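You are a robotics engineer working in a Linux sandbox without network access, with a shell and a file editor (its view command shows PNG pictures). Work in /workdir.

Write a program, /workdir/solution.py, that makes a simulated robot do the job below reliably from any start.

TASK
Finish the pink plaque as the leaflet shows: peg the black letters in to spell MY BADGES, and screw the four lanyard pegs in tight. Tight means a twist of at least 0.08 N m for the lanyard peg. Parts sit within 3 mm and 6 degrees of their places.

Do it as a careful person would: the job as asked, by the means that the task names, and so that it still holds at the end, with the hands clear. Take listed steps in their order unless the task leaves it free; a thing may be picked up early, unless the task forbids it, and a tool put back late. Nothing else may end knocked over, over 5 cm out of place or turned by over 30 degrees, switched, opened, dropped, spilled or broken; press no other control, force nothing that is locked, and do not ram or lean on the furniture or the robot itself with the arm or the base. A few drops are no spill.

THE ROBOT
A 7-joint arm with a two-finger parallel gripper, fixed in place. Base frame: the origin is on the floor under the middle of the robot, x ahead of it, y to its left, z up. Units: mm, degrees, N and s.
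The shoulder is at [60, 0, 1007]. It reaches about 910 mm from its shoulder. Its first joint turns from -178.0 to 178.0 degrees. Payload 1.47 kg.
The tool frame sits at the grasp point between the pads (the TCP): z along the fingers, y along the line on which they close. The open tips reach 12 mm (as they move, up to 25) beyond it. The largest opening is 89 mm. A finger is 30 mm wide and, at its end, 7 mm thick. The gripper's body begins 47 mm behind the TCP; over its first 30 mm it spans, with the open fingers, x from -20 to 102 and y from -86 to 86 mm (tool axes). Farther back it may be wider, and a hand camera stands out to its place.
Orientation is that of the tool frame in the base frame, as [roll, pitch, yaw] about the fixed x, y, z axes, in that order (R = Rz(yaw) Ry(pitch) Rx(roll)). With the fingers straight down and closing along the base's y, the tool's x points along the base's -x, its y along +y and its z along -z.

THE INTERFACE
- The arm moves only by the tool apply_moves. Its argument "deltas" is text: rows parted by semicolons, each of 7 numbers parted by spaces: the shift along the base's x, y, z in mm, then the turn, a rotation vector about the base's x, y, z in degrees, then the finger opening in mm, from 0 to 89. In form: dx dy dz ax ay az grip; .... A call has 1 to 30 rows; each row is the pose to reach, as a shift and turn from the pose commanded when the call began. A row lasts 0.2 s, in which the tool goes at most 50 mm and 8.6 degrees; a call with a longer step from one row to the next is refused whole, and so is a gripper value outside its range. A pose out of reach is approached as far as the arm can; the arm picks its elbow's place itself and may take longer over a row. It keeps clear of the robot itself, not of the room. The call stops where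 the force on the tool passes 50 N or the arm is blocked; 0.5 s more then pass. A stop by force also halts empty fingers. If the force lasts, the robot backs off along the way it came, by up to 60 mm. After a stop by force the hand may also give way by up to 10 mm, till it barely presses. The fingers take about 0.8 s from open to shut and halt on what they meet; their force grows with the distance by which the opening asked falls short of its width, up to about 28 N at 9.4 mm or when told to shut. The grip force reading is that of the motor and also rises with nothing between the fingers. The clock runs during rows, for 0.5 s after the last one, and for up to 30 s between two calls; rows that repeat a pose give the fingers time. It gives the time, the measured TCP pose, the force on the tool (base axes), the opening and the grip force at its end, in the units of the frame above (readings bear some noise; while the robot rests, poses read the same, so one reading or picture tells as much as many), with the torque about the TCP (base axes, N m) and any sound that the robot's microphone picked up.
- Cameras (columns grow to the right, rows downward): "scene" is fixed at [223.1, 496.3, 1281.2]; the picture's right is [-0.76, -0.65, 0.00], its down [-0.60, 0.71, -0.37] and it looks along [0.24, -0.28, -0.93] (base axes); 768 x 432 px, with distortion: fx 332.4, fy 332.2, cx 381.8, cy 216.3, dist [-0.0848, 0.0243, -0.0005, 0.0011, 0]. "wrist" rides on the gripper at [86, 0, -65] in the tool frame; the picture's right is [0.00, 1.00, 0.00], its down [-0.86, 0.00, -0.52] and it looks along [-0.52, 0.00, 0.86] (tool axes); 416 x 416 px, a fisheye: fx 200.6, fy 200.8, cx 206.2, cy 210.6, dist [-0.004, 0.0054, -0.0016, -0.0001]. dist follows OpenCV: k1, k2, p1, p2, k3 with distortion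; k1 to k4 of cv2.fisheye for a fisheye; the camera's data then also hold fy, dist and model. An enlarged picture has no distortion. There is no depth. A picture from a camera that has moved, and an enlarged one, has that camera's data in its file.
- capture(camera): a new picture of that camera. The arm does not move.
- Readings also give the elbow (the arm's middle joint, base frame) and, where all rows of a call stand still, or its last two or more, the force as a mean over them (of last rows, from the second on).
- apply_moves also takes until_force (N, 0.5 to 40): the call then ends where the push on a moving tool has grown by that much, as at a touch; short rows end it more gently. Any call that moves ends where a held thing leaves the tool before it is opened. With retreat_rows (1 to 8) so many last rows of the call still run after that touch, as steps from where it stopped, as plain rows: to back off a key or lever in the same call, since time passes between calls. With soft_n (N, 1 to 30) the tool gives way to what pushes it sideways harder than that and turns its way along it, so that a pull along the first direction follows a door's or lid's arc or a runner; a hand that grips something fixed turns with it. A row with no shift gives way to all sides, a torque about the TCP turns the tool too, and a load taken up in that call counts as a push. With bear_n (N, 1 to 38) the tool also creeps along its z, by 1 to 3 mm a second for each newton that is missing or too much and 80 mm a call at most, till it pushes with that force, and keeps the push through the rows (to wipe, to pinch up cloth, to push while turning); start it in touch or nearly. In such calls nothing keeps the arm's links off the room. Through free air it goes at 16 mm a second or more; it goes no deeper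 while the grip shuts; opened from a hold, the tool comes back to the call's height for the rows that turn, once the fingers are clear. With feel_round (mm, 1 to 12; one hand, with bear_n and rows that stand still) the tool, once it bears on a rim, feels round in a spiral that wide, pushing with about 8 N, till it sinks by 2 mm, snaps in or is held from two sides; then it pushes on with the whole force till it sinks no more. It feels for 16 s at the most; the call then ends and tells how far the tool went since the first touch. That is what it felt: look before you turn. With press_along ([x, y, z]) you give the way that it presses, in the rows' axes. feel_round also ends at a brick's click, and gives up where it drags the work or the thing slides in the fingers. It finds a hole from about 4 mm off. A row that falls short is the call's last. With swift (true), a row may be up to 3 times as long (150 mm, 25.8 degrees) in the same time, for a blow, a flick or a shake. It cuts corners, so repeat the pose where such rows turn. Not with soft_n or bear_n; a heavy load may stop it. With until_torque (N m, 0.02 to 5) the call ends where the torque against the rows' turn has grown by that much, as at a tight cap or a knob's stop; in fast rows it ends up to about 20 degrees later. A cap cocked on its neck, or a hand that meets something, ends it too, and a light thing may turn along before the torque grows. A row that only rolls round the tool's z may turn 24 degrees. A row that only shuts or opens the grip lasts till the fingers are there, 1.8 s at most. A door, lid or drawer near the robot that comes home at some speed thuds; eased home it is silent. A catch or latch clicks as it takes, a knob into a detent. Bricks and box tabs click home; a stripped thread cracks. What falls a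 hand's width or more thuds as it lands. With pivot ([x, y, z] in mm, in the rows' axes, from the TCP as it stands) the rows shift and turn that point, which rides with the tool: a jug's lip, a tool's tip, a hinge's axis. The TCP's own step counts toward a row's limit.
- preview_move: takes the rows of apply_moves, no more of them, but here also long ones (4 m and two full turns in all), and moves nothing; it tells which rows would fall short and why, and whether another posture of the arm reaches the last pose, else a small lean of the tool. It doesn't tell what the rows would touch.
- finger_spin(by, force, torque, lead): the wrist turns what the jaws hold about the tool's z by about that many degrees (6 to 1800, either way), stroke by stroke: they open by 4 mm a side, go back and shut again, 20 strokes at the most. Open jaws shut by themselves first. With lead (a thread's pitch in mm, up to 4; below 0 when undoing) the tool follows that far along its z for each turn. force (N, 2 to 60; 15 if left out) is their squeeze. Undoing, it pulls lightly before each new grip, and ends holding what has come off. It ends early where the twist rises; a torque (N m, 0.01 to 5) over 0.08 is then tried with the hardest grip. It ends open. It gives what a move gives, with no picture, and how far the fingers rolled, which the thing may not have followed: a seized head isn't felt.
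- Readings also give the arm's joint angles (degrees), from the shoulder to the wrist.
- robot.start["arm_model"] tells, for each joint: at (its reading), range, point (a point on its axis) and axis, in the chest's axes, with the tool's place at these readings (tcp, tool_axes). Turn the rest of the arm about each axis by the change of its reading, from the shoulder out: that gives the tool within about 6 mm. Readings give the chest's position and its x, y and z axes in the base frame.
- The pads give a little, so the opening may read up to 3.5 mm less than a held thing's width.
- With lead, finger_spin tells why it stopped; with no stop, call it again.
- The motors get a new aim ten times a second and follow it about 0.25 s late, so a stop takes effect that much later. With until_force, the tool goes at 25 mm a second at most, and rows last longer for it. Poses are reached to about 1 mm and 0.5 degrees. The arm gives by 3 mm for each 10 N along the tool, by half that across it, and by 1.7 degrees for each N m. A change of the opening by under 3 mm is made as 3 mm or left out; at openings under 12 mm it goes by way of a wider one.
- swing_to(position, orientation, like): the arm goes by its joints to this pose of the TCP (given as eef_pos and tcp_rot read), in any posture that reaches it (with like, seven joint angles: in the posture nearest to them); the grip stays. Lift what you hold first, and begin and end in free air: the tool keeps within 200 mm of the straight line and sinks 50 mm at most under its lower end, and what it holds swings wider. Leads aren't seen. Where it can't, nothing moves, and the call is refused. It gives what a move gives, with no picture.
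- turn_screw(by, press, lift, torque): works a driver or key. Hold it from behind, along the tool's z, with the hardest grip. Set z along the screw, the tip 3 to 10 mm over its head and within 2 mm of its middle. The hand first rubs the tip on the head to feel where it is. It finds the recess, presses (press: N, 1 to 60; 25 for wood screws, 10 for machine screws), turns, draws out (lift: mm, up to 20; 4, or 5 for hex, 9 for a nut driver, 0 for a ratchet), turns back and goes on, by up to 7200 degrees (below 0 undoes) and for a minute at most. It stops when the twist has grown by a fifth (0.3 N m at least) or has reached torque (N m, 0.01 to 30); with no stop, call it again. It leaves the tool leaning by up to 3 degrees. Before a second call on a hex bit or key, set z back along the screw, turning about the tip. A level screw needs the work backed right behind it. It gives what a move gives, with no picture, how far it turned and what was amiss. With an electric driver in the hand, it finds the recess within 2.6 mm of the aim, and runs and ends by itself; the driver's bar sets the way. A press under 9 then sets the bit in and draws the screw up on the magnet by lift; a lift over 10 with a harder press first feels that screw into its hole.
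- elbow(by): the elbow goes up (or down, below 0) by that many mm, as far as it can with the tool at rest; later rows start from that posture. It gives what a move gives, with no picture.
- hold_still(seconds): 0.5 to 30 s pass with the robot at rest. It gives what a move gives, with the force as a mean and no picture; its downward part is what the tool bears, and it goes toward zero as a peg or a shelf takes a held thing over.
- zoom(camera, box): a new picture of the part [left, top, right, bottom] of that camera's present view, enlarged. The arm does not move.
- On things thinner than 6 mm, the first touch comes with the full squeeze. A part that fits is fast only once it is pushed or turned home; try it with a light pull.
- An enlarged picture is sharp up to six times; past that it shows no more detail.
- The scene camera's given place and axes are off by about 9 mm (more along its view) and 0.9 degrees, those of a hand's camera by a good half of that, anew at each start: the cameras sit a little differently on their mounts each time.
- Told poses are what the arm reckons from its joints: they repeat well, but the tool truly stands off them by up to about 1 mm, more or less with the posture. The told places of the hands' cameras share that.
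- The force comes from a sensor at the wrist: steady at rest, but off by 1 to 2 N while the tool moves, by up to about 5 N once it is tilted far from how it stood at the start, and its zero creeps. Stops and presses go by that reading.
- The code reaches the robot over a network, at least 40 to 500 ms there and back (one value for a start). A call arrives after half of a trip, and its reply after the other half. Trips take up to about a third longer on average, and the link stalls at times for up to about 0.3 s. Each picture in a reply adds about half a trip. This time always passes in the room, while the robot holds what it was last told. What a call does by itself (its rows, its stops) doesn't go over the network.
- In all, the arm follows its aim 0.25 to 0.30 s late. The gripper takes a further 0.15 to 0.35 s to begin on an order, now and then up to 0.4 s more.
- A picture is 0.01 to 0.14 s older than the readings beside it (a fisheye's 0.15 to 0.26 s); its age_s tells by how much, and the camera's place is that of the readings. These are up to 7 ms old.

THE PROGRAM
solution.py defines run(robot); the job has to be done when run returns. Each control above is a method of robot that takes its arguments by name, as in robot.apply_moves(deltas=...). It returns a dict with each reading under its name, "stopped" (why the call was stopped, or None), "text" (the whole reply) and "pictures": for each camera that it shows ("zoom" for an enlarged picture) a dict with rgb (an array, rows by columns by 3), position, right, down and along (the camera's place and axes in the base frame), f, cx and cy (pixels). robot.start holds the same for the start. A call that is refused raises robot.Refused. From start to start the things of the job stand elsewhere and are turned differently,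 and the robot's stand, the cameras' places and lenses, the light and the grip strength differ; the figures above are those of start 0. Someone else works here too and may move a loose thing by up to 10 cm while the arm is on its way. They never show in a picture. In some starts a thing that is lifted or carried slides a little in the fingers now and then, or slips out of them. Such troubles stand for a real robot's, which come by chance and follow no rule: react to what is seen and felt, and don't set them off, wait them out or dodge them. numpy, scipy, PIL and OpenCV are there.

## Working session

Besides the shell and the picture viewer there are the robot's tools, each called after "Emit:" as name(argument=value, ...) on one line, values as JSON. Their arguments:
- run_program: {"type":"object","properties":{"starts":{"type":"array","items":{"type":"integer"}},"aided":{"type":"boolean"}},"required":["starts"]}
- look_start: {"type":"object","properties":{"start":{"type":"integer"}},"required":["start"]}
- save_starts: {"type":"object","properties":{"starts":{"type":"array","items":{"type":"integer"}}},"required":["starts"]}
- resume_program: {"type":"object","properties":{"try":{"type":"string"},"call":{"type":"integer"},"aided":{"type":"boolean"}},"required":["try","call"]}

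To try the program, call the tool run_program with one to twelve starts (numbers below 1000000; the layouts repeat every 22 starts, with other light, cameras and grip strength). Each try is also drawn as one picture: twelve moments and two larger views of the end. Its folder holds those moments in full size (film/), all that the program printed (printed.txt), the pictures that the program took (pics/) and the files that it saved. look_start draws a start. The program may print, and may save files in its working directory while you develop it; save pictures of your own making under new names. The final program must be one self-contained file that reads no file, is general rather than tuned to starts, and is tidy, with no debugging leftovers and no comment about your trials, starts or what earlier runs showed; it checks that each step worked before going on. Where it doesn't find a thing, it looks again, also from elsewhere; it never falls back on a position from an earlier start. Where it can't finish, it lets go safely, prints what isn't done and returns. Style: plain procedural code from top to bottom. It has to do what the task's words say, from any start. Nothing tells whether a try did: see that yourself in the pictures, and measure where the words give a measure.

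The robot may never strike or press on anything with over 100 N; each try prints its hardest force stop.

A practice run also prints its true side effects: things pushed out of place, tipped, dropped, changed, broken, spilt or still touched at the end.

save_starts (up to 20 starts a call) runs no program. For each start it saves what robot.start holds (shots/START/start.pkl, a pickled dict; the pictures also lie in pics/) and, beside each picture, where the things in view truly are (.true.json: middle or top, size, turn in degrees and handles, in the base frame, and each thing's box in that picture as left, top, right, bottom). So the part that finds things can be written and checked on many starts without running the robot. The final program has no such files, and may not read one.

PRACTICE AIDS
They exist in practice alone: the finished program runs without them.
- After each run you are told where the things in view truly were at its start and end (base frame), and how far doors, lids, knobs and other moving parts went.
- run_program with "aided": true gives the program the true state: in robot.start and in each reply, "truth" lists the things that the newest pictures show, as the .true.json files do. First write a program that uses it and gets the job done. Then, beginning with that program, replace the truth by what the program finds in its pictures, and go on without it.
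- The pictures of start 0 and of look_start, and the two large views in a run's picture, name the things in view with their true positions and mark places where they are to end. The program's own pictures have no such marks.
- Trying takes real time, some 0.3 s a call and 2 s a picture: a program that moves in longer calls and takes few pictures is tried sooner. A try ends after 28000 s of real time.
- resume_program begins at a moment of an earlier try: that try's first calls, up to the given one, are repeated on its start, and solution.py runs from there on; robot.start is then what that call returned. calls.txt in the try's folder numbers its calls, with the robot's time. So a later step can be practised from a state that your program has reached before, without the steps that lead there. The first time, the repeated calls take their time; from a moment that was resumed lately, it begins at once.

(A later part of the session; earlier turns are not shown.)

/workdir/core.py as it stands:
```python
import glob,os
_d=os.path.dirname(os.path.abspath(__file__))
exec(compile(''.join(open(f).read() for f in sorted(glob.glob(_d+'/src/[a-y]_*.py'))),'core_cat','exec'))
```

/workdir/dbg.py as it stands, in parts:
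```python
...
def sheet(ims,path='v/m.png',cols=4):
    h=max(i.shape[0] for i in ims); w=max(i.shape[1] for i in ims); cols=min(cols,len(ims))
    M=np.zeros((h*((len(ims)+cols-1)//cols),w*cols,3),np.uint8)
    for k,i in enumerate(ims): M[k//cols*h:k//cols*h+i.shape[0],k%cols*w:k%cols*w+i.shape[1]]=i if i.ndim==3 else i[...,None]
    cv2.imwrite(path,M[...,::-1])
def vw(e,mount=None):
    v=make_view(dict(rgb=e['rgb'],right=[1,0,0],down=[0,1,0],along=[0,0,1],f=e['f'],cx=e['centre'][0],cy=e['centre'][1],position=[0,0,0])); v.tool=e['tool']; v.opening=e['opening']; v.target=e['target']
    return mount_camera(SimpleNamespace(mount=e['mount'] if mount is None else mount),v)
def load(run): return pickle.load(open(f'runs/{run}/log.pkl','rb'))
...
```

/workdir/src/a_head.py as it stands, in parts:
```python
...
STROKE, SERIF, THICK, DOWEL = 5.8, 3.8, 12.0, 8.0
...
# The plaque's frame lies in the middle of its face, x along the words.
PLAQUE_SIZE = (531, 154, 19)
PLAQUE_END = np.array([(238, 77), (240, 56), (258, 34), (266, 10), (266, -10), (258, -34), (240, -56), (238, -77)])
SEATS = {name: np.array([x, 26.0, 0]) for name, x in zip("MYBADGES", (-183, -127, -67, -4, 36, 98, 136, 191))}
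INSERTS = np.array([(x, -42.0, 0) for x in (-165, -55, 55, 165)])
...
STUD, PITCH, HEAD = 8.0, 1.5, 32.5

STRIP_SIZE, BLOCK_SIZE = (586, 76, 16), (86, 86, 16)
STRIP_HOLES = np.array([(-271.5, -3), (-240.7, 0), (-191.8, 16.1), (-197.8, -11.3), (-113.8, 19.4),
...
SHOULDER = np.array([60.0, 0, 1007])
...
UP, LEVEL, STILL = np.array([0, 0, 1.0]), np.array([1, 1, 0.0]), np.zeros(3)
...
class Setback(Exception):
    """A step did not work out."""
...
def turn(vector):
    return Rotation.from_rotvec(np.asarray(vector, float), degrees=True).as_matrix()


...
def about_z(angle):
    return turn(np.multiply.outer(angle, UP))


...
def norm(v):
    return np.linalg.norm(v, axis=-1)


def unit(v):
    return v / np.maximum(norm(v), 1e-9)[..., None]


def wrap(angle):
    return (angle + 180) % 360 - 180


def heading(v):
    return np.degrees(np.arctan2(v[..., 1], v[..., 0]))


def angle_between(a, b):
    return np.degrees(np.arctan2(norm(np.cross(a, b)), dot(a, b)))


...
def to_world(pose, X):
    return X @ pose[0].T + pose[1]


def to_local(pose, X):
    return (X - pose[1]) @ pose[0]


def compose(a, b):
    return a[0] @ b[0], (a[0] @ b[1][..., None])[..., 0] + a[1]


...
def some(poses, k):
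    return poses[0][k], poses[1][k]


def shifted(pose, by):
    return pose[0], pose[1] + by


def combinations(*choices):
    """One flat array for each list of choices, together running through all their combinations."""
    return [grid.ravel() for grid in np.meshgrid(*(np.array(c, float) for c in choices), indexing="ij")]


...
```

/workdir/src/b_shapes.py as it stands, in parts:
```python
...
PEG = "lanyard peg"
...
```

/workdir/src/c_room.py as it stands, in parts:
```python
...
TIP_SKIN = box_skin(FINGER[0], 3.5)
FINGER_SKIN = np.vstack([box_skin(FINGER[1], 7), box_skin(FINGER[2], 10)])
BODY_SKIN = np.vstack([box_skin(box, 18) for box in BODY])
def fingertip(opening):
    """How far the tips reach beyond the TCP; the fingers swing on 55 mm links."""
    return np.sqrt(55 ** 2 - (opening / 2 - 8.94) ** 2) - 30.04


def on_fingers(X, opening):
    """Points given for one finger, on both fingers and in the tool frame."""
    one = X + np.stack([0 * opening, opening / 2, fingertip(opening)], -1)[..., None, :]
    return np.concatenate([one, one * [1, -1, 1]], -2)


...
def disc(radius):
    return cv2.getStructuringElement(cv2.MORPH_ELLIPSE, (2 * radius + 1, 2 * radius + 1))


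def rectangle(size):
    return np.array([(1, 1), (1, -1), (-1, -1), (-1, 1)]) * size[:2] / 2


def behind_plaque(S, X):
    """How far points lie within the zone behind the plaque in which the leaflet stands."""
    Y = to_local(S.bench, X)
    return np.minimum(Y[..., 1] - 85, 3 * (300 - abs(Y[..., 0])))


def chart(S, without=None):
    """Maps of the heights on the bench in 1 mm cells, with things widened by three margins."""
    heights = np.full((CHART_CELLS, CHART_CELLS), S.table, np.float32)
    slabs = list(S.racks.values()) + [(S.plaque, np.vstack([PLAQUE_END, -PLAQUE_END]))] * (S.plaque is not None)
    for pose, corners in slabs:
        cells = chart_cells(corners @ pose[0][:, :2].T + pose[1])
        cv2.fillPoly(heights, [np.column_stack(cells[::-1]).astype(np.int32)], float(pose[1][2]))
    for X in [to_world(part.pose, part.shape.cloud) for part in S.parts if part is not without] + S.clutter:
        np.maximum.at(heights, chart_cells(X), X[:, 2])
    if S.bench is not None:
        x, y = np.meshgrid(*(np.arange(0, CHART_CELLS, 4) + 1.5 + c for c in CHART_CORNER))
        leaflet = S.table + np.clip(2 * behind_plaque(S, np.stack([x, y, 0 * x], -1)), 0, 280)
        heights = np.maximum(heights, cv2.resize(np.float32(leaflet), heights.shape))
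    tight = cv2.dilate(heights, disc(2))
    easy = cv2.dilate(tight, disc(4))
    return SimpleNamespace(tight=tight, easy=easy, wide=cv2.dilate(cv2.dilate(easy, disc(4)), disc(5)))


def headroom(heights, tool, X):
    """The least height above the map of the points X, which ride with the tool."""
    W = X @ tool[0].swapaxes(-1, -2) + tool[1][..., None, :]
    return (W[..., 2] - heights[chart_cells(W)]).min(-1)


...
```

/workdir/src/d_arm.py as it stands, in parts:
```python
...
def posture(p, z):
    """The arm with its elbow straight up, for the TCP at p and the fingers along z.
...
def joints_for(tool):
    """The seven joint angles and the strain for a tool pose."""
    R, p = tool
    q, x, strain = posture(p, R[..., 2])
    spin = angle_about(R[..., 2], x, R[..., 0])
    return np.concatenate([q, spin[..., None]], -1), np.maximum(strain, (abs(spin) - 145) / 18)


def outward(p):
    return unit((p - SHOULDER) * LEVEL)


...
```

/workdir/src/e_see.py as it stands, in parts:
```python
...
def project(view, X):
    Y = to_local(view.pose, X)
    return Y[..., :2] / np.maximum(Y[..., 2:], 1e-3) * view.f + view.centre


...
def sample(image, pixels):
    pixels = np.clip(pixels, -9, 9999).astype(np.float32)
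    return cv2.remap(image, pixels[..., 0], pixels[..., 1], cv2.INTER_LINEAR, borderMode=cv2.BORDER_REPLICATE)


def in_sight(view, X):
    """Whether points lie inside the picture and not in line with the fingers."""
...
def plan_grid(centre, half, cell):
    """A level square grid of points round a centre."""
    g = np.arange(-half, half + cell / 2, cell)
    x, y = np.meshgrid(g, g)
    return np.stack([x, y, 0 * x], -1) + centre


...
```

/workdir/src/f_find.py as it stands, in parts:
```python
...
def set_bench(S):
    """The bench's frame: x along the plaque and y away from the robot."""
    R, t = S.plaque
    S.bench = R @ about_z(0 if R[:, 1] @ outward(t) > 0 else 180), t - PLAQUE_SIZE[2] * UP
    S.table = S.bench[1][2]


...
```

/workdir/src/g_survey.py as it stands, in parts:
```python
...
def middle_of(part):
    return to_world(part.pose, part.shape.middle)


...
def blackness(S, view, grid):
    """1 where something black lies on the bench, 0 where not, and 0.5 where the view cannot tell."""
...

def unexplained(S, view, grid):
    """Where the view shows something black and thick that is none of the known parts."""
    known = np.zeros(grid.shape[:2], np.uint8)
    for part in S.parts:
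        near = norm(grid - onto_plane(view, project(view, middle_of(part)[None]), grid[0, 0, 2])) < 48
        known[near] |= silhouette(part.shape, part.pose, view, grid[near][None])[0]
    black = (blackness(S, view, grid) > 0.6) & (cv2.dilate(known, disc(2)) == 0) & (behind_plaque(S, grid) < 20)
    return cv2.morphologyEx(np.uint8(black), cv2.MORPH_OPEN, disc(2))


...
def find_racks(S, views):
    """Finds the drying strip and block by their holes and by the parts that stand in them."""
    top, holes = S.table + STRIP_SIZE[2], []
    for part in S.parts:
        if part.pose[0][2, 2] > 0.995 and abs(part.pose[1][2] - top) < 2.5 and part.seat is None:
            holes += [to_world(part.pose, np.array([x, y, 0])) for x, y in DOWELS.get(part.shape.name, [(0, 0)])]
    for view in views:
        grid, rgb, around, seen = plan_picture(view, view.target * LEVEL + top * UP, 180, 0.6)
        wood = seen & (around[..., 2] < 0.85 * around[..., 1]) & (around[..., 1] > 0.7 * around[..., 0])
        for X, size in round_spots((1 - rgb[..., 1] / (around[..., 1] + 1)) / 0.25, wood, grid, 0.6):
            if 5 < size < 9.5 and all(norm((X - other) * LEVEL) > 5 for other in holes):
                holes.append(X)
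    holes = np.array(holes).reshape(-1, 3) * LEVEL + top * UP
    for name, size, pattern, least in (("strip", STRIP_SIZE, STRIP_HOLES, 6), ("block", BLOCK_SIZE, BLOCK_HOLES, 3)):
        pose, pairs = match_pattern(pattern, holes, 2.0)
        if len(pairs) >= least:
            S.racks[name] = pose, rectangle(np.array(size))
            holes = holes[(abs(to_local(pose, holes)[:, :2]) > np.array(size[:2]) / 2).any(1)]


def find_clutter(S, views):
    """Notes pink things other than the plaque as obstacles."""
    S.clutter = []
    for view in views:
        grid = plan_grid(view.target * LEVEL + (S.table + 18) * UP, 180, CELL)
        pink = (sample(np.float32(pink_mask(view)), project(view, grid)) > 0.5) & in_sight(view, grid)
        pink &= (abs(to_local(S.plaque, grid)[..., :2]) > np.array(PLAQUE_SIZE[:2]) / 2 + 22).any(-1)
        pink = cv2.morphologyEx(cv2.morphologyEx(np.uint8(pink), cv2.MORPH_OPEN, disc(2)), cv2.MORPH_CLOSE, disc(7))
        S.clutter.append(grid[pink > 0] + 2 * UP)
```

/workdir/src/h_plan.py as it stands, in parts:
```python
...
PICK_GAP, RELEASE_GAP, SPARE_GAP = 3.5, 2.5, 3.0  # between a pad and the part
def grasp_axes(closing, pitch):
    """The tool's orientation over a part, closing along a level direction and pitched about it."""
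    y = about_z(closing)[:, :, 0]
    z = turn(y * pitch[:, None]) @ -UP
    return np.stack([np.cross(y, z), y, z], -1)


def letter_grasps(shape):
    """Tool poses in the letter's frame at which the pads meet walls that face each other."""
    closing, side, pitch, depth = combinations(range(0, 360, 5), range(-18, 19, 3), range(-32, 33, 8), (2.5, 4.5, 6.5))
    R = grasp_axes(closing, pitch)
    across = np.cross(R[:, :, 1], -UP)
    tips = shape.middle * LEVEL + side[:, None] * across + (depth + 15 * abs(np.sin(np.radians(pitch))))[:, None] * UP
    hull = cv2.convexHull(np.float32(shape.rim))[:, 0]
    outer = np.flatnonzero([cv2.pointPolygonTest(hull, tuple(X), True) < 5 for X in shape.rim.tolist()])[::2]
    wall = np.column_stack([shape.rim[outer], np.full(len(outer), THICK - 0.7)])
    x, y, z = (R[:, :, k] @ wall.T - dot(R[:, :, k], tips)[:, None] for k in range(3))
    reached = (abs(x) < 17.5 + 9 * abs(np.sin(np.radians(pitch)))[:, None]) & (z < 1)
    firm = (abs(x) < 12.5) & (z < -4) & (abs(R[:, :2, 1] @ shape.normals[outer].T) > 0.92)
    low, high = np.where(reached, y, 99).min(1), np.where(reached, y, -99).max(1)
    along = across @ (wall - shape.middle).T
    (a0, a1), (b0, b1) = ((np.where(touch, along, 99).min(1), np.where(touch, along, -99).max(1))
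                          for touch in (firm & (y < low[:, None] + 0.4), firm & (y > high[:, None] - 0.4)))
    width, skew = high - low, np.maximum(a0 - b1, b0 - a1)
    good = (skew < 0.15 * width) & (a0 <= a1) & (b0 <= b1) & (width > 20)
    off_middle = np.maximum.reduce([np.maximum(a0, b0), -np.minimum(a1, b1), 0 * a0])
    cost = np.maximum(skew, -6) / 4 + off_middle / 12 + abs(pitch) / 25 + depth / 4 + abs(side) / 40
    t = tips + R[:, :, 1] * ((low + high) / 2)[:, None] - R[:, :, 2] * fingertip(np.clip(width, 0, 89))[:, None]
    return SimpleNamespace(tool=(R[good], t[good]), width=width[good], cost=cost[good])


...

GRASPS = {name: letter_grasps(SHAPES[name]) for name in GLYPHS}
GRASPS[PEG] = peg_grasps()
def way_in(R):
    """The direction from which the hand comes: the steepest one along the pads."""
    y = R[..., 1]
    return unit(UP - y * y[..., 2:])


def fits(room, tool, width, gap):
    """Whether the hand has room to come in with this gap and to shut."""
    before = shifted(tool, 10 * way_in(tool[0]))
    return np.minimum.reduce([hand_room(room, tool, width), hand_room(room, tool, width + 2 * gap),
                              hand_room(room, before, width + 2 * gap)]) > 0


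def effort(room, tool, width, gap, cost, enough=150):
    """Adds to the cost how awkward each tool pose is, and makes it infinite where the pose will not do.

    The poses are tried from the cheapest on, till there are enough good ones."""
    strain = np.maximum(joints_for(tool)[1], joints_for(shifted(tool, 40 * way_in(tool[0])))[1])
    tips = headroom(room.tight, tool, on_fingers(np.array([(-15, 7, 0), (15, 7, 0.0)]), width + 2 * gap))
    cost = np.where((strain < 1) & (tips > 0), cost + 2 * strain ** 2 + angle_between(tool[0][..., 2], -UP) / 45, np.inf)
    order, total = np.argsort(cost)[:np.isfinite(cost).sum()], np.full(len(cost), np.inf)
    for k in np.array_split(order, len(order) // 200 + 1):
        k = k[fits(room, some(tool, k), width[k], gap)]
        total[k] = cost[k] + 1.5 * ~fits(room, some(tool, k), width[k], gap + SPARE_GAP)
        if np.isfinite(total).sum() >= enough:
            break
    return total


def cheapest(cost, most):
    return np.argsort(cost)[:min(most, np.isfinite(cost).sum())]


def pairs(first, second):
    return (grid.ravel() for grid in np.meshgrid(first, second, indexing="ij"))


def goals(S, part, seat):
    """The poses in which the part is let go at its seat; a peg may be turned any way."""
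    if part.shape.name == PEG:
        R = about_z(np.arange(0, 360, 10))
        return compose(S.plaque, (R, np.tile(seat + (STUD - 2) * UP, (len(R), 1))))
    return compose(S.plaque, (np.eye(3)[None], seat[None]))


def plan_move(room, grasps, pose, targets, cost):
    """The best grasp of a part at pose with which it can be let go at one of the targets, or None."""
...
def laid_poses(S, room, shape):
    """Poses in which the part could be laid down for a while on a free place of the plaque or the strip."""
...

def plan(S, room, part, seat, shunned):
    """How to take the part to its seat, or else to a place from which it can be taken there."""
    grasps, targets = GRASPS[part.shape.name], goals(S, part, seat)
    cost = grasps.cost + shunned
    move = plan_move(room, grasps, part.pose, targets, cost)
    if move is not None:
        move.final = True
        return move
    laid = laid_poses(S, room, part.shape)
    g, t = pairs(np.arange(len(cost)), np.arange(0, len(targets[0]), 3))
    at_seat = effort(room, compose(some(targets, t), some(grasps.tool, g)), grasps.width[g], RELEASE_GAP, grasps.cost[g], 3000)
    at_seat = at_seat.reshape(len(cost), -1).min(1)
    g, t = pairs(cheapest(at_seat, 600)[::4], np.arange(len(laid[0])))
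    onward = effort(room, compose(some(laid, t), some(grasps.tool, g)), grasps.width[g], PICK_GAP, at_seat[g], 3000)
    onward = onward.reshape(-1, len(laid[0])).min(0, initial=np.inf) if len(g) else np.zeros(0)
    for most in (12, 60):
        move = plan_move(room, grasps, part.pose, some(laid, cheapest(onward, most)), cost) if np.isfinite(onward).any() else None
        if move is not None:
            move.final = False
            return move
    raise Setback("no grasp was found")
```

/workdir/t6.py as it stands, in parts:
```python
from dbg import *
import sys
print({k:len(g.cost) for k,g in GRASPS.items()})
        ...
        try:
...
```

View /workdir/v/m.png

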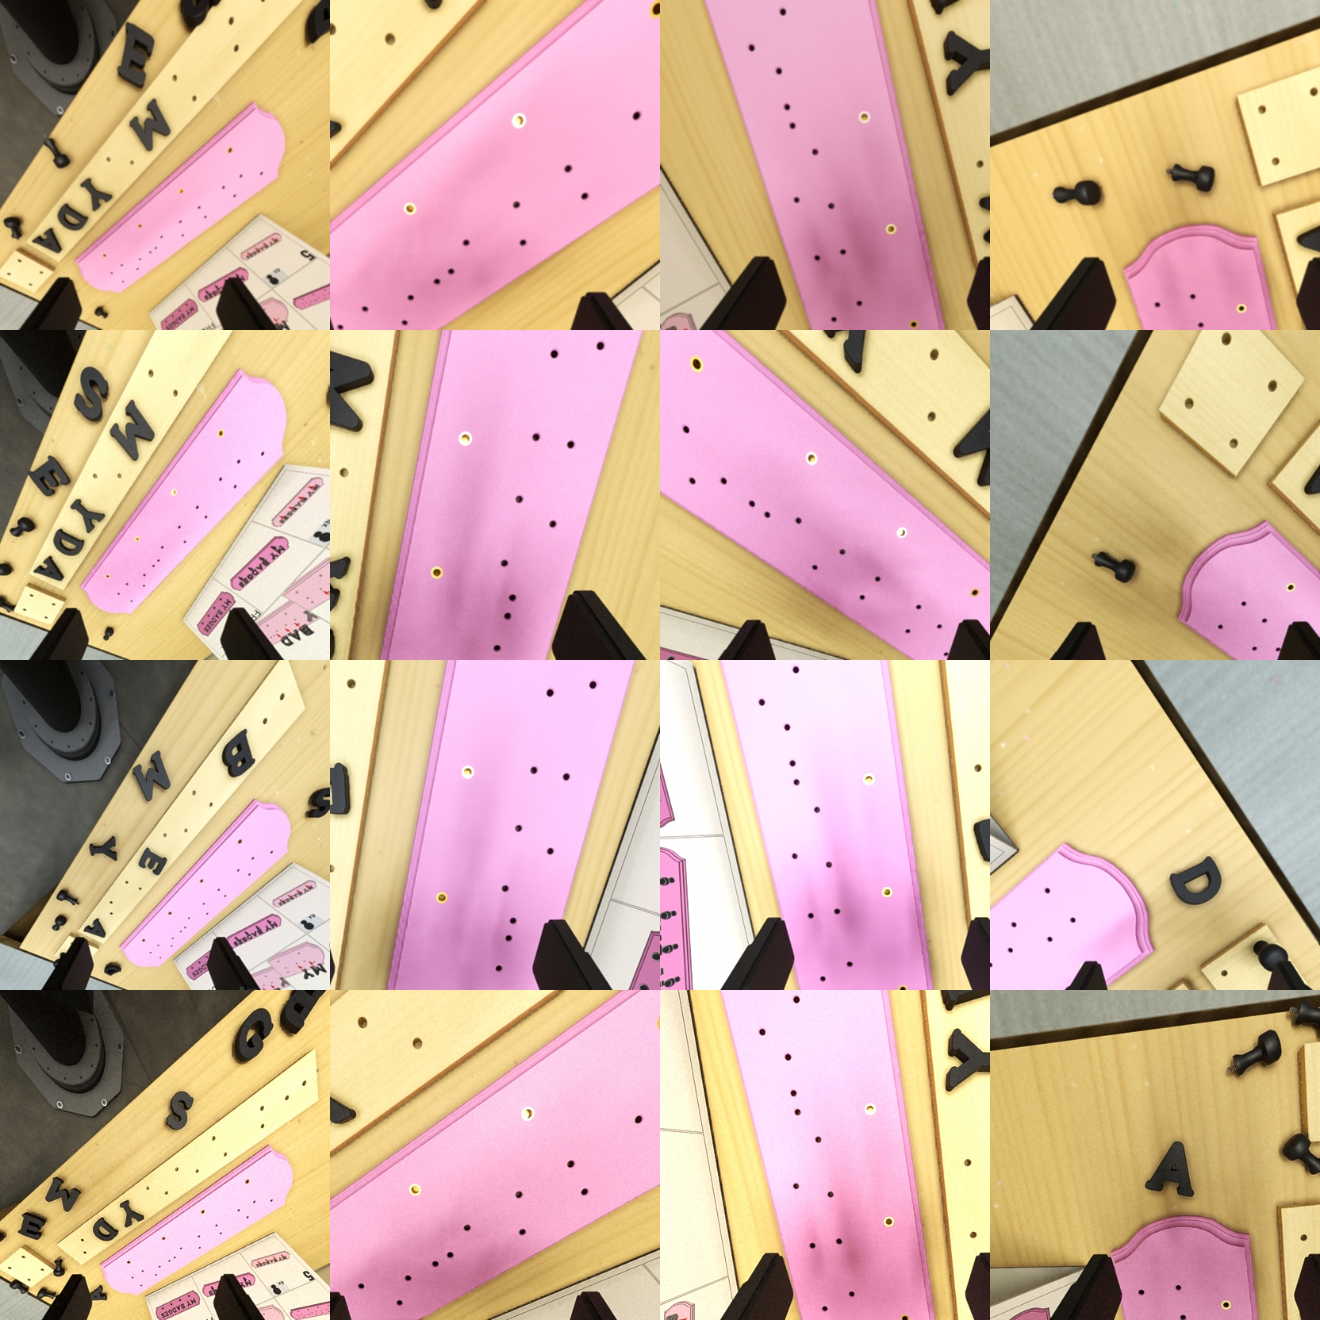

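```bash
cd /workdir && export OMP_NUM_THREADS=1 OPENBLAS_NUM_THREADS=1 && python3 - <<'E'
p='src/c_room.py'; s=open(p).read()
a=s.index('def behind_plaque'); b=s.index('def chart(')
s=s[:a]+'''def leaflet_top(S, X):
    """The height of the tent-shaped leaflet over the points; till it is found, it may be anywhere behind the plaque."""
    if S.leaflet is None:
        rise = 2 * (to_local(S.bench, X)[..., 1] - 85)
    else:
        inside = LEAFLET_SIZE[:2] / 2 + 10 - abs(to_local(S.leaflet, X)[..., :2])
        rise = np.minimum(12 * inside[..., 0], inside[..., 1] * 2 * LEAFLET_SIZE[2] / LEAFLET_SIZE[1])
    return S.table + np.clip(rise, 0, LEAFLET_SIZE[2] + 15)


'''+s[b:]
s=s.replace('''        leaflet = S.table + np.clip(2 * behind_plaque(S, np.stack([x, y, 0 * x], -1)), 0, 280)
        heights = np.maximum(heights, cv2.resize(np.float32(leaflet), heights.shape))''','''        heights = np.maximum(heights, cv2.resize(np.float32(leaflet_top(S, np.stack([x, y, 0 * x], -1))), heights.shape))''')
s=s.replace("return np.array([(1, 1), (1, -1), (-1, -1), (-1, 1)]) * size[:2] / 2","return np.array([(1, 1), (1, -1), (-1, -1), (-1, 1)]) * size[:2] / 2")
open(p,'w').write(s)
p='src/a_head.py'; s=open(p).read()
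s=s.replace("STRIP_SIZE, BLOCK_SIZE = (586, 76, 16), (86, 86, 16)","STRIP_SIZE, BLOCK_SIZE, LEAFLET_SIZE = np.array([(586, 76, 16), (86, 86, 16), (420, 193, 265)], float)")
s=s.replace("PLAQUE_SIZE = (531, 154, 19)","PLAQUE_SIZE = np.array([531, 154, 19.0])")
open(p,'w').write(s)
p='src/g_survey.py'; s=open(p).read()
s=s.replace("rectangle(np.array(size))","rectangle(size)").replace("np.array(size[:2])","size[:2]").replace("np.array(PLAQUE_SIZE[:2])","PLAQUE_SIZE[:2]")
s=s.replace('''    black = (blackness(S, view, grid) > 0.6) & (cv2.dilate(known, disc(2)) == 0) & (behind_plaque(S, grid) < 20)
''','''    black = (blackness(S, view, grid) > 0.6) & (cv2.dilate(known, disc(2)) == 0)
    black[black] = ~on_leaflet(S, view, grid[black])
''')
s=s.replace('''def unexplained(''','''def on_leaflet(S, view, X):
    """Whether the view shows the leaflet in the direction of the points."""
    path = X + np.linspace(0, 0.8, 12)[:, None, None] * (view.pose[1] - X)
    return (leaflet_top(S, path) > path[..., 2] + 25).any(0)


def unexplained(''')
s=s.replace('''        pink = cv2.morphologyEx(cv2.morphologyEx(''','''        pink[pink] = ~on_leaflet(S, view, grid[pink])
        pink = cv2.morphologyEx(cv2.morphologyEx(''')
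s+='''

def find_leaflet(S, views):
    """Finds the leaflet as the place behind the plaque where no view shows the bench's wood."""
    grid, tint = to_world(S.bench, plan_grid(STILL, 800, 4)[120:340]), 0
    for view in views:
        r, g, b = np.moveaxis(sample(view.rgb, project(view, grid)), -1, 0)
        tint = np.maximum(tint, in_sight(view, grid) * (g - b) / (r + 20))
    wood = np.float32(ndimage.binary_opening(tint > 0.55 * np.median(tint[15:60, 130:270])))
    S.leaflet, best = None, 0.55
    for yaw in range(-26, 27, 2):
        x, y, _ = np.moveaxis(plan_grid(STILL, 300, 4)[20:-45] @ about_z(yaw), -1, 0)
        beyond = np.maximum(abs(x) - LEAFLET_SIZE[0] / 2, -y - LEAFLET_SIZE[1] / 2)
        inside, around = (beyond < 0) & (y < -40), (beyond >= 0) & (beyond < 24) & (y < -40)
        match = cv2.matchTemplate(wood[70:], np.float32(around / around.sum() - 4 * inside / inside.sum()), cv2.TM_CCORR)
        _, score, _, (column, row) = cv2.minMaxLoc(match)
        if score > best:
            S.leaflet, best = (S.bench[0] @ about_z(yaw), grid[70 + row + 55, column + 75]), score
    S.dbg = wood, best
'''
open(p,'w').write(s)
E
cat > t8.py <<'E'
from dbg import *
import sys
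ims=[]
for run in sys.argv[1:]:
    L,T=load(run); sv=[e for e in L if e['tag']=='survey']; e=L[-1]
    S=SimpleNamespace(mount=e['mount'],plaque=e['plaque'],parts=[],racks={},clutter=[],load=None); set_bench(S)
    t0=time.time(); find_leaflet(S,[vw(x,e['mount']) for x in L if x['tag']!='cal'])
    t=[t for v in T.values() for t in v if t['name']=='plaque leaflet'][0]
    print(run,round(S.dbg[1],2),S.leaflet and (np.round(to_local(S.leaflet,np.array(t['centre']))[:2]),round(wrap(t['yaw']-heading(S.leaflet[0][:,0])))),round(time.time()-t0,1)); ims.append(np.uint8(255*S.dbg[0][::-1]))
sheet(ims,cols=3)
E
python3 t8.py 011_start{1,3,5,6,8,9,12,16,21,13,18,19}
```

```text
011_start1 0.91 (array([-0., -7.]), 0) 0.3
011_start3 0.94 (array([-3., -5.]), 0) 0.3
011_start5 0.9 (array([ 0., -2.]), 0) 0.3
011_start6 0.86 (array([-2., -4.]), 1) 0.3
011_start8 0.85 (array([-4., -6.]), -1) 0.3
011_start9 0.87 (array([-8., -5.]), -1) 0.3
011_start12 0.91 (array([-4., -4.]), 1) 0.3
011_start16 0.89 (array([-6., -3.]), -1) 0.3
011_start21 0.92 (array([ 2., -5.]), 0) 0.3
011_start13 0.55 None 0.1
011_start18 0.8 (array([  9., -11.]), 0) 0.1
011_start19 0.81 (array([ 16., -15.]), 1) 0.1
```

View /workdir/v/m.png

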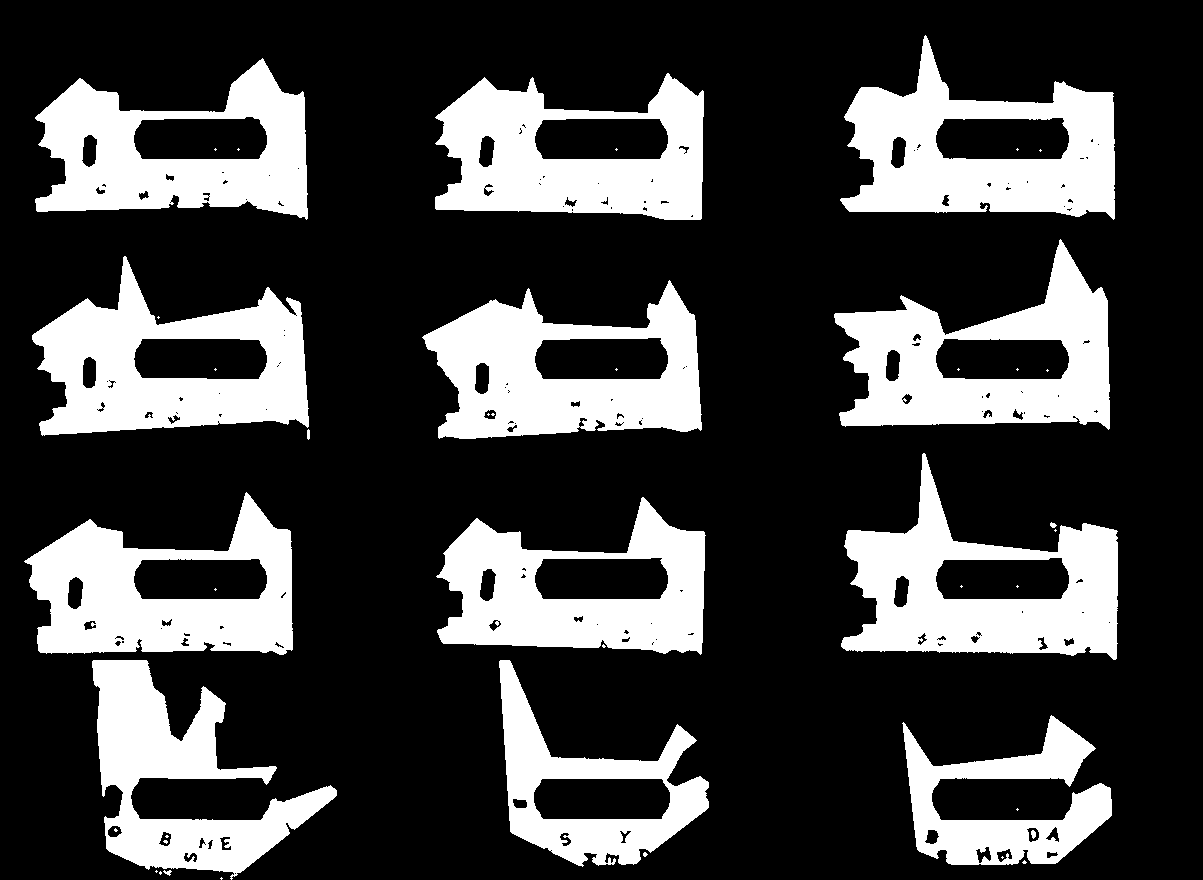

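```bash
cd /workdir && export OMP_NUM_THREADS=1 OPENBLAS_NUM_THREADS=1 && python3 - <<'E'
p='src/g_survey.py'; s=open(p).read()
s=s.replace("    S.dbg = wood, best\n","")
open(p,'w').write(s)
p='src/h_plan.py'; s=open(p).read()
a=s.index("    t = tips + R[:, :, 1] * ((low + high)"); b=s.index("GRASPS = {name")
s=s[:a]+'''    tips += R[:, :, 1] * ((low + high) / 2)[:, None]
    # For a letter at the edge of the arm's reach, the hand may also lean a little across the pads.
    k, roll = pairs(np.flatnonzero(good), (0, -10, 10))
    k, roll = (v[(roll == 0) | (depth[k] == 4.5)] for v in (k, roll))
    lean = abs(np.sin(np.radians(roll)))
    return grasp_set(R[k] @ turn(np.outer(roll, [1, 0, 0])), tips[k] - (lean * width[k] / 2)[:, None] * UP,
                     width[k] + lean * THICK, cost[k] + abs(roll) / 2)


def peg_grasps():
    """Tool poses in the peg's frame: across its head, or end to end where the head is hemmed in."""
    closing, pitch, side, depth = combinations(range(0, 360, 10), range(-110, 111, 5), (-7, 0, 7), (4.5, 7.5))
    R = grasp_axes(closing, pitch)
    across = (R, HEAD * UP + R[:, :, 0] * side[:, None] + R[:, :, 2] * depth[:, None], np.full(len(R), 25.9),
              abs(side) / 14 + (7.5 - depth) / 4 + abs(pitch) / 90)
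    closing, flip, skew, roll, side = combinations(range(0, 360, 10), (-90, 90), range(-24, 25, 12), (-8, 0, 8), (-8, -4, 0, 4, 8))
    R = grasp_axes(closing, 0 * flip + 90) @ about_z(flip + skew) @ turn(np.outer(roll, [1, 0, 0]))
    lengthwise = (R, 17 * UP + R[:, :, 0] * side[:, None] + 5 * R[:, :, 2], np.full(len(R), 50.0),
                  3 + abs(side) / 6 + abs(skew) / 12 + abs(roll) / 8)
    return grasp_set(*(np.concatenate(both) for both in zip(across, lengthwise)))


'''+s[b:]
a=s.index("def pairs("); b=s.index("def goals(")
s=s[:a]+s[b:]
s=s.replace('''def letter_grasps(''','''def pairs(first, second):
    return (grid.ravel() for grid in np.meshgrid(first, second, indexing="ij"))


def grasp_set(R, tips, width, cost):
    return SimpleNamespace(tool=(R, tips - R[:, :, 2] * fingertip(width)[:, None]), width=width, cost=cost)


def letter_grasps(''')
s=s.replace("angle_between(tool[0][..., 2], -UP) / 45, np.inf)","(angle_between(tool[0][..., 2], -UP) / 40) ** 2, np.inf)")
open(p,'w').write(s)
E
cat > t9.py <<'E'
from dbg import *
for f in glob.glob('v/scene*.pkl'):
    k=int(f[7:-4]); run=f'011_start{k}' if k in (1,3,5,6,8,9,12,16,21) else f'010_start{k}'
    S=pickle.load(open(f,'rb')); L,T=load(run); views=[vw(x,L[-1]['mount']) for x in L if x['tag']!='cal']; find_leaflet(S,views); find_clutter(S,[v for v,x in zip(views,[x for x in L if x['tag']!='cal']) if x['tag']=='survey']); pickle.dump(S,open(f,'wb')); print(k,S.leaflet is not None,end=' ')
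E
python3 t9.py;(timeout 550 python3 t6.py 0 1 2 3 4 5 6 > o1.txt 2>&1 &  timeout 550 python3 t6.py 7 8 9 10 12 16 21 > o2.txt 2>&1; wait); cat o1.txt o2.txt
```

```text
5 True 6 True 8 True 10 True 9 True 16 True 2 True 4 True 21 True 1 True 7 True 12 True 0 True 3 True {'M': 4962, 'Y': 4520, 'B': 6212, 'A': 3120, 'D': 7478, 'G': 12334, 'E': 4942, 'S': 7742, 'lanyard peg': 15120}
0 7  M:-0.7/0/0 Y:2.8/120/-24 B:0.7/60/0 A:FAIL D:-0.6/90/0 G:0.0/95/-16 E:2.4/90/32 S:1.0/100/-16 l:3.5/0/55 l:6.0/0/70 l:5.5/0/75
1 10  M:0.5/45/0 Y:-0.3/90/0 B:0.8/90/-24 A:0.6/90/-8 D:-0.4/90/0 G:0.4/90/0 E:-0.2/90/8 S:0.3/95/-16 l:FAIL l:4.9/0/75 l:6.5/0/60 l:FAIL
2 7  M:-0.5/0/-8 Y:-0.5/90/0 B:-0.7/90/0 A:-0.9/90/0 D:-0.7/90/0 G:-0.3/80/0 E:1.8/90/8 S:-0.3/95/8 l:6.4/0/75 l:3.3/0/50 l:6.0/0/60 l:3.9/0/60
3 9  M:1.0/45/-8 Y:-0.7/90/0 B:-0.8/90/0 A:-0.9/90/0 D:6.2/75/32 G:-0.0/100/-8 E:1.7/90/-24 S**:-0.6/80/0 l:4.6/0/65 l:3.2/0/-35 l:0.1/0/-5 l:0.0/0/0
4 8  M:-0.5/0/-8 Y:-0.4/90/8 B:-0.4/90/-8 A:2.6/65/-24 D:-0.7/90/0 G:-0.5/90/-8 E:-0.2/90/-8 S:3.3/60/32 l:3.5/0/55 l:3.3/0/50 l:5.8/0/80 l:FAIL
5 8  M:-0.7/0/0 Y:-0.8/90/0 B:0.8/90/0 A:-0.9/90/0 D:0.5/55/0 G:-0.9/80/0 E:-0.4/90/0 S:-0.2/95/-8 l:3.0/0/-35 l:0.0/0/0 l:5.2/0/80 l:5.9/0/70
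6 7  M:-0.5/0/-8 Y:-0.4/90/0 B:-0.5/90/8 A:-0.5/90/8 D:-0.7/90/0 G:-0.9/80/0 E:-0.4/90/-8 S:2.6/85/-32 l:3.5/0/55 l:6.0/0/70 l:5.3/0/80 l:4.9/0/60
{'M': 4962, 'Y': 4520, 'B': 6212, 'A': 3120, 'D': 7478, 'G': 12334, 'E': 4942, 'S': 7742, 'lanyard peg': 15120}
7 7  M:0.6/45/-8 Y:2.4/0/0 B:0.0/90/-16 A:-0.9/90/0 D:-0.9/90/0 G:-0.8/80/0 E:-0.3/90/8 S:1.7/100/16 l:3.3/0/-50 l:4.1/0/50 l:3.1/0/-40 l:6.4/0/85
8 9  M:-0.5/0/-8 Y:-0.6/90/0 B:-0.7/90/0 A:2.4/65/-16 D:1.7/55/8 G:-0.4/80/-8 E:1.7/50/-8 S:-0.4/95/0 l:6.1/0/80 l:4.2/0/65 l**:5.4/0/0 l:0.0/0/0
9 7  M:0.8/45/8 Y:-0.4/90/8 B:0.4/90/-16 A:-0.5/90/-8 D:-0.6/90/0 G:-0.9/90/0 E:-0.5/90/-8 S:0.2/80/-16 l:3.9/0/-45 l:3.1/0/-40 l:4.6/0/60 l:3.2/0/-30
10 7  M:-0.5/0/-8 Y:2.3/60/-24 B:-0.1/90/-16 A:0.5/90/8 D:-0.4/90/-8 G:-0.5/90/8 E:0.4/90/-16 S:0.7/105/-16 l:4.6/0/60 l:4.9/0/75 l:3.5/0/55 l:5.5/0/85
12 11  M:0.6/45/-8 Y:-0.7/90/0 B:-0.7/90/0 A:2.7/65/-16 D:-0.6/90/0 G:-0.5/80/-8 E:1.4/90/24 S:1.1/80/-8 l:3.3/0/50 l:3.5/0/55 l:FAIL l:FAIL
16 11  M:0.5/45/0 Y:1.1/90/8 B:-0.7/90/0 A:-0.9/90/0 D:2.4/125/-8 G:-0.3/80/8 E:-0.7/90/0 S:-0.4/85/8 l:7.0/0/75 l:3.9/0/70 l:FAIL l:FAIL
21 12  M:0.3/0/0 Y:-0.9/90/0 B:-0.1/90/-16 A:-0.5/90/-8 D:-0.9/90/0 G:-0.7/80/0 E:-0.7/90/0 S:-0.5/90/-8 l:FAIL l:3.0/0/-35 l:FAIL l:2.4/0/50
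```

```bash
cd /workdir && export OMP_NUM_THREADS=1 OPENBLAS_NUM_THREADS=1 && cat > t7.py <<'E'
from dbg import *
import sys
def level_peg(pose):
    z=pose[0][:,2]
    if z[2]>0.9: return pose
    y=unit(np.cross(UP,z)); return np.column_stack([np.cross(y,z),y,z]),pose[1]
if __name__=='__main__':
  for k in sys.argv[1:]:
    S=pickle.load(open(f'v/scene{k}.pkl','rb'))
    jobs=[(p,SEATS[n]) for n in 'MYBADGES' for p in S.parts if p.shape.name==n]+list(zip([p for p in S.parts if p.shape.name==PEG],INSERTS))
    for p,seat in jobs:
        if p.shape.name==PEG: p.pose=level_peg(p.pose)
        room=chart(S,p)
        if p.shape.name==PEG or (k,p.shape.name)==('0','A'):
          try: m=plan(S,room,p,seat,0)
          except Setback as e:
            g=GRASPS[p.shape.name]; T=compose(p.pose,g.tool); st=np.maximum(joints_for(T)[1],joints_for(shifted(T,40*way_in(T[0])))[1]); up=angle_between(T[0][:,:,2],-UP)<50
            f=np.zeros(len(st),bool); f[up]=fits(room,some(T,up),g.width[up],PICK_GAP); c=middle_of(p)
            print(k,p.shape.name[0],'r',round(norm((c-SHOULDER)*LEVEL)),'z',round(c[2]-S.table,1),'head dir',round(wrap(heading(p.pose[0][:,2])-heading(outward(c)))),'tilt',round(angle_between(p.pose[0][:,2],UP)),'strain ok',(st<1).sum(),'fits',f.sum(),'both',(f&(st<1)).sum(),'min strain',st[f].min(initial=9).round(2),'laid',len(laid_poses(S,room,p.shape)[0]))
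            if p.shape.name==PEG:
                m=up&(g.width>40); Tm=some(T,m); w=g.width[m]+7
                a=[headroom(room.tight,Tm,on_fingers(TIP_SKIN,w))-1.2,headroom(room.easy,Tm,on_fingers(FINGER_SKIN,w))-3,headroom(room.wide,Tm,BODY_SKIN)-7]; i=np.min(a,0).argmax(); print('   best',np.round(np.array(a)[:,i],1), 'tip best',a[0].max().round(1))
        p.pose=compose(S.plaque,(np.eye(3),seat)); p.seat=seat
E
timeout 550 python3 t7.py 0 1 4 12 16 21
```

```text
0 A r 810 z 12.0 head dir 70 tilt 12 strain ok 0 fits 561 both 0 min strain 1.31 laid 125
1 l r 622 z 10.9 head dir -147 tilt 83 strain ok 4987 fits 43 both 43 min strain 0.0 laid 144
   best [ 4.3 22.3 49.8] tip best 4.3
1 l r 725 z 10.6 head dir 63 tilt 82 strain ok 1114 fits 85 both 29 min strain 0.0 laid 144
   best [ 4.6 22.7 51.1] tip best 4.6
4 l r 644 z 12.0 head dir -128 tilt 82 strain ok 4518 fits 75 both 59 min strain 0.0 laid 144
   best [ 6.   8.2 52.5] tip best 6.0
12 l r 661 z 11.3 head dir -180 tilt 82 strain ok 3092 fits 350 both 218 min strain 0.0 laid 144
   best [ 5.3 23.5 51.7] tip best 5.3
12 l r 599 z 11.4 head dir 33 tilt 81 strain ok 3550 fits 8 both 8 min strain 0.0 laid 144
   best [ 4.4 21.1 48.2] tip best 4.4
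16 l r 572 z 12.1 head dir 154 tilt 82 strain ok 5674 fits 128 both 128 min strain 0.0 laid 144
   best [ 5.9  8.4 52.6] tip best 5.9
16 l r 661 z 11.8 head dir -147 tilt 82 strain ok 4262 fits 162 both 135 min strain 0.0 laid 144
   best [ 5.7  7.8 51.9] tip best 5.7
21 l r 595 z 11.1 head dir -14 tilt 82 strain ok 4052 fits 95 both 95 min strain 0.0 laid 144
   best [ 5.   7.3 46.3] tip best 5.0
21 l r 642 z 11.5 head dir -162 tilt 83 strain ok 4378 fits 53 both 49 min strain 0.0 laid 144
   best [ 5.3  7.4 51.4] tip best 5.3
```

```bash
cd /workdir && export OMP_NUM_THREADS=1 OPENBLAS_NUM_THREADS=1 && cat > t10.py <<'E'
from dbg import *
S=pickle.load(open('v/scene0.pkl','rb')); p=[p for p in S.parts if p.shape.name=='A'][0]; g=GRASPS['A']; T=compose(p.pose,g.tool)
q,st=joints_for(T); q2,st2=joints_for(shifted(T,40*way_in(T[0]))); o=outward(middle_of(p)); side=np.cross(UP,o)
for i in np.argsort(np.maximum(st,st2))[:6]:
    z=T[0][i,:,2]; print(np.round(q[i]),st[i].round(2),st2[i].round(2),'lean',np.degrees(np.arcsin([z@o,z@side])).round())
print(sorted(set(np.round(heading(g.tool[0][:,:,1])%180/5)*5)))
for r in (760,790,810,830):
  print(r)
  for sl in (0,15,30):
    print('  ',sl,[float(posture(SHOULDER*LEVEL+[r,0,768],unit(np.array([np.tan(np.radians(l)),np.tan(np.radians(sl)),-1])))[2].round(1)) for l in range(10,46,4)])
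E
python3 t10.py
```

```text
[  22.   79.    0.   33.  -38.   50. -111.] 1.23 1.19 lean [ 25. -26.]
[ 22.  79.   0.  33. -38.  50.  69.] 1.23 1.19 lean [ 25. -26.]
[ 22.  78.   0.  25. -25.  90. -62.] 1.31 1.31 lean [ -9. -26.]
[ 18.  78.   0.  25. -14.  95. -66.] 1.31 1.31 lean [-16. -15.]
[ 19.  78.   0.  25. -18.  86. -65.] 1.31 1.31 lean [ -7. -19.]
[ 17.  78.   0.  25. -11.  82. -68.] 1.31 1.31 lean [ -4. -11.]
[np.float64(0.0), np.float64(5.0), np.float64(10.0), np.float64(15.0), np.float64(20.0), np.float64(25.0), np.float64(45.0), np.float64(50.0), np.float64(55.0), np.float64(60.0), np.float64(65.0), np.float64(70.0), np.float64(75.0), np.float64(80.0), np.float64(90.0), np.float64(100.0), np.float64(105.0), np.float64(110.0), np.float64(115.0), np.float64(120.0), np.float64(125.0), np.float64(130.0), np.float64(155.0), np.float64(160.0), np.float64(165.0), np.float64(170.0), np.float64(175.0), np.float64(180.0)]
760
   0 [1.1, 0.5, 0.0, 0.5, 0.9, 1.4, 1.9, 2.3, 100.0]
   15 [1.2, 0.7, 0.2, 0.1, 0.6, 0.9, 1.3, 8.6, 55.0]
   30 [1.3, 1.2, 0.7, 0.3, 0.0, 0.0, 0.3, 0.6, 0.8]
790
   0 [1.3, 1.3, 1.1, 0.6, 0.5, 1.0, 1.5, 1.9, 100.0]
   15 [1.3, 1.3, 1.2, 0.8, 0.3, 0.6, 1.0, 1.4, 25.0]
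   30 [1.3, 1.3, 1.3, 1.3, 0.9, 0.5, 0.2, 0.4, 0.7]
810
   0 [1.3, 1.3, 1.3, 1.3, 0.8, 0.7, 1.2, 1.7, 2.1]
   15 [1.3, 1.3, 1.3, 1.3, 1.0, 0.6, 0.8, 1.2, 3.2]
   30 [1.3, 1.3, 1.3, 1.3, 1.3, 1.1, 0.8, 0.5, 0.6]
830
   0 [1.3, 1.3, 1.3, 1.3, 1.3, 1.1, 0.8, 1.3, 1.8]
   15 [1.3, 1.3, 1.3, 1.3, 1.3, 1.3, 1.0, 0.9, 1.3]
   30 [1.3, 1.3, 1.3, 1.3, 1.3, 1.3, 1.3, 1.1, 0.9]
```

```bash
cd /workdir && export OMP_NUM_THREADS=1 OPENBLAS_NUM_THREADS=1 && python3 - <<'E'
p='src/h_plan.py'; s=open(p).read()
s=s.replace("range(-32, 33, 8), (2.5, 4.5, 6.5))","range(-48, 49, 8), (-1.5, 2.5, 4.5, 6.5))")
s=s.replace("abs(pitch) / 25 + depth / 4 +","(pitch / 25) ** 2 + abs(depth - 2.5) / 4 +")
a=s.index("def plan(S")
s=s[:a]+'''def plan_detour(S, room, part, targets, cost):
    """The best move to a place from which the part can then be taken to one of the targets, or None."""
    grasps, laid = GRASPS[part.shape.name], laid_poses(S, room, part.shape)
    if not len(laid[0]):
        return None
    R = laid[0][0] @ grasps.tool[0]
    g, t = pairs(np.flatnonzero((R[:, 2, 2] < -0.75) & (abs(R[:, 2, 1]) < 0.1)), np.arange(0, len(targets[0]), 2))
    at_seat = effort(room, compose(some(targets, t), some(grasps.tool, g)), grasps.width[g], RELEASE_GAP, grasps.cost[g], 2000)
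    good = cheapest(at_seat, 2000)
    good = good[np.unique(g[good], return_index=True)[1]]
    k, t = pairs(good[::len(good) // 150 + 1], np.arange(len(laid[0])))
    onward = effort(room, compose(some(laid, t), some(grasps.tool, g[k])), grasps.width[g[k]], PICK_GAP, at_seat[k], 4000)
    onward = onward.reshape(-1, len(laid[0])).min(0, initial=np.inf)
    for most in (12, 100) * bool(np.isfinite(onward).any()):
        move = plan_move(room, grasps, part.pose, some(laid, cheapest(onward, most)), cost)
        if move is not None:
            return move
    return None


def plan(S, room, part, seat, shunned):
    """How to take the part to its seat, or else to a place from which it can be taken there."""
    grasps, targets = GRASPS[part.shape.name], goals(S, part, seat)
    direct = plan_move(room, grasps, part.pose, targets, grasps.cost + shunned)
    move = direct or plan_detour(S, room, part, targets, grasps.cost + shunned)
    if move is None:
        raise Setback("no grasp was found")
    move.final = move is direct
    return move
'''
open(p,'w').write(s)
E
(timeout 550 python3 t6.py 0 1 2 3 4 5 6 > o1.txt 2>&1 &  timeout 550 python3 t6.py 7 8 9 10 12 16 21 > o2.txt 2>&1; wait); cat o1.txt o2.txt; time python3 -c "import core"
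```

```text
{'M': 8722, 'Y': 7856, 'B': 10946, 'A': 5318, 'D': 12864, 'G': 21348, 'E': 8684, 'S': 13712, 'lanyard peg': 15120}
0 10  M:-1.4/0/0 Y:2.1/120/-16 B:0.0/60/0 A:FAIL D:-1.2/90/-8 G:-0.8/95/-16 E:1.8/90/16 S:0.1/100/-16 l:3.5/0/55 l:6.0/0/70 l:5.5/0/75
1 11  M:-0.2/45/0 Y:-1.0/90/0 B:-0.1/90/16 A:-0.2/90/-8 D:-1.0/90/0 G:-0.4/80/8 E:-1.0/90/8 S:-0.6/95/-16 l**:3.1/0/0 l:4.9/0/75 l:6.5/0/60 l**:4.1/0/0
2 8  M:-1.3/0/-8 Y:-1.2/90/-8 B:-1.4/90/0 A:-1.5/90/0 D:-1.4/90/0 G:-0.9/80/0 E:1.0/90/8 S:-1.2/95/8 l:6.4/0/75 l:3.3/0/50 l:6.0/0/60 l:3.9/0/60
3 11  M:0.2/45/-8 Y:-1.4/90/0 B:-1.5/90/0 A:-1.5/90/0 D:5.9/75/32 G:-0.9/100/-8 E:0.9/90/16 S**:-1.2/80/0 l:4.6/0/65 l:3.2/0/-35 l:0.1/0/-5 l:0.0/0/0
4 9  M:-1.3/0/-8 Y:-1.2/90/8 B:-1.2/90/-8 A:1.9/65/-24 D:-1.3/90/-8 G:-1.3/90/-8 E:-1.0/90/-8 S:3.0/60/32 l:3.5/0/55 l:3.3/0/50 l:5.8/0/80 l**:3.8/0/0
5 9  M:-1.3/0/0 Y:-1.4/90/0 B:0.0/90/-8 A:-1.5/90/0 D:-0.1/55/0 G:-1.5/80/0 E:-1.1/90/0 S:-1.1/95/-8 l:3.0/0/-35 l:0.0/0/0 l:5.2/0/80 l:5.9/0/70
6 9  M:-1.3/0/-8 Y:-1.2/90/8 B:-1.3/90/8 A:-1.3/90/8 D:-1.3/90/0 G:-1.5/80/0 E:-1.3/90/-8 S:2.3/85/-32 l:3.5/0/55 l:6.0/0/70 l:5.3/0/80 l:4.9/0/60
{'M': 8722, 'Y': 7856, 'B': 10946, 'A': 5318, 'D': 12864, 'G': 21348, 'E': 8684, 'S': 13712, 'lanyard peg': 15120}
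7 8  M:-0.2/45/-8 Y:1.8/0/0 B:-0.8/90/-16 A:-1.5/90/0 D:-1.5/90/0 G:-1.4/80/0 E:-1.1/90/8 S:0.9/100/16 l:3.3/0/-50 l:4.1/0/50 l:3.1/0/-40 l:6.4/0/85
8 9  M:-1.3/0/-8 Y:-1.3/90/8 B:-1.3/90/0 A:1.5/65/-16 D:0.9/55/8 G:-1.2/80/-8 E:0.8/50/-8 S:-1.2/95/-8 l:6.1/0/80 l:4.2/0/65 l**:5.6/0/0 l:0.0/0/0
9 8  M:-0.1/45/8 Y:-1.3/90/8 B:-0.4/90/-16 A:-1.3/90/-8 D:-1.3/90/8 G:-1.5/90/0 E:-1.3/90/-8 S:-0.7/80/-16 l:3.9/0/-45 l:3.1/0/-40 l:4.6/0/60 l:3.2/0/-30
10 8  M:-1.3/0/-8 Y:1.6/60/-24 B:-0.9/90/-16 A:-0.3/90/-8 D:-1.2/90/-8 G:-1.3/90/-8 E:-0.4/90/-16 S:-0.2/105/-16 l:4.6/0/60 l:4.9/0/75 l:3.5/0/55 l:5.5/0/85
12 13  M:-0.2/45/-8 Y:-1.3/90/0 B:-1.4/90/0 A:1.8/65/-16 D:-1.3/90/-8 G:-1.3/80/-8 E:0.7/90/-16 S:0.3/80/-8 l:3.3/0/50 l:3.5/0/55 l**:0.9/0/-80 l**:5.7/0/12
16 12  M:-0.2/45/0 Y:0.2/90/8 B:-1.3/90/0 A:-1.5/90/0 D:1.6/125/-8 G:-1.1/80/8 E:-1.3/90/0 S:-1.3/85/8 l:7.0/0/75 l:3.9/0/70 l**:3.1/0/0 l**:3.7/0/0
21 13  M:-0.4/0/0 Y:-1.5/90/0 B:-0.9/90/-16 A:-1.3/90/-8 D:-1.5/90/0 G:-1.3/80/-8 E:-1.3/90/0 S:-1.3/90/-8 l**:4.0/0/0 l:3.0/0/-35 l**:4.4/0/0 l:2.4/0/50
real	0m4.699s
user	0m3.636s
sys	0m0.845s
```

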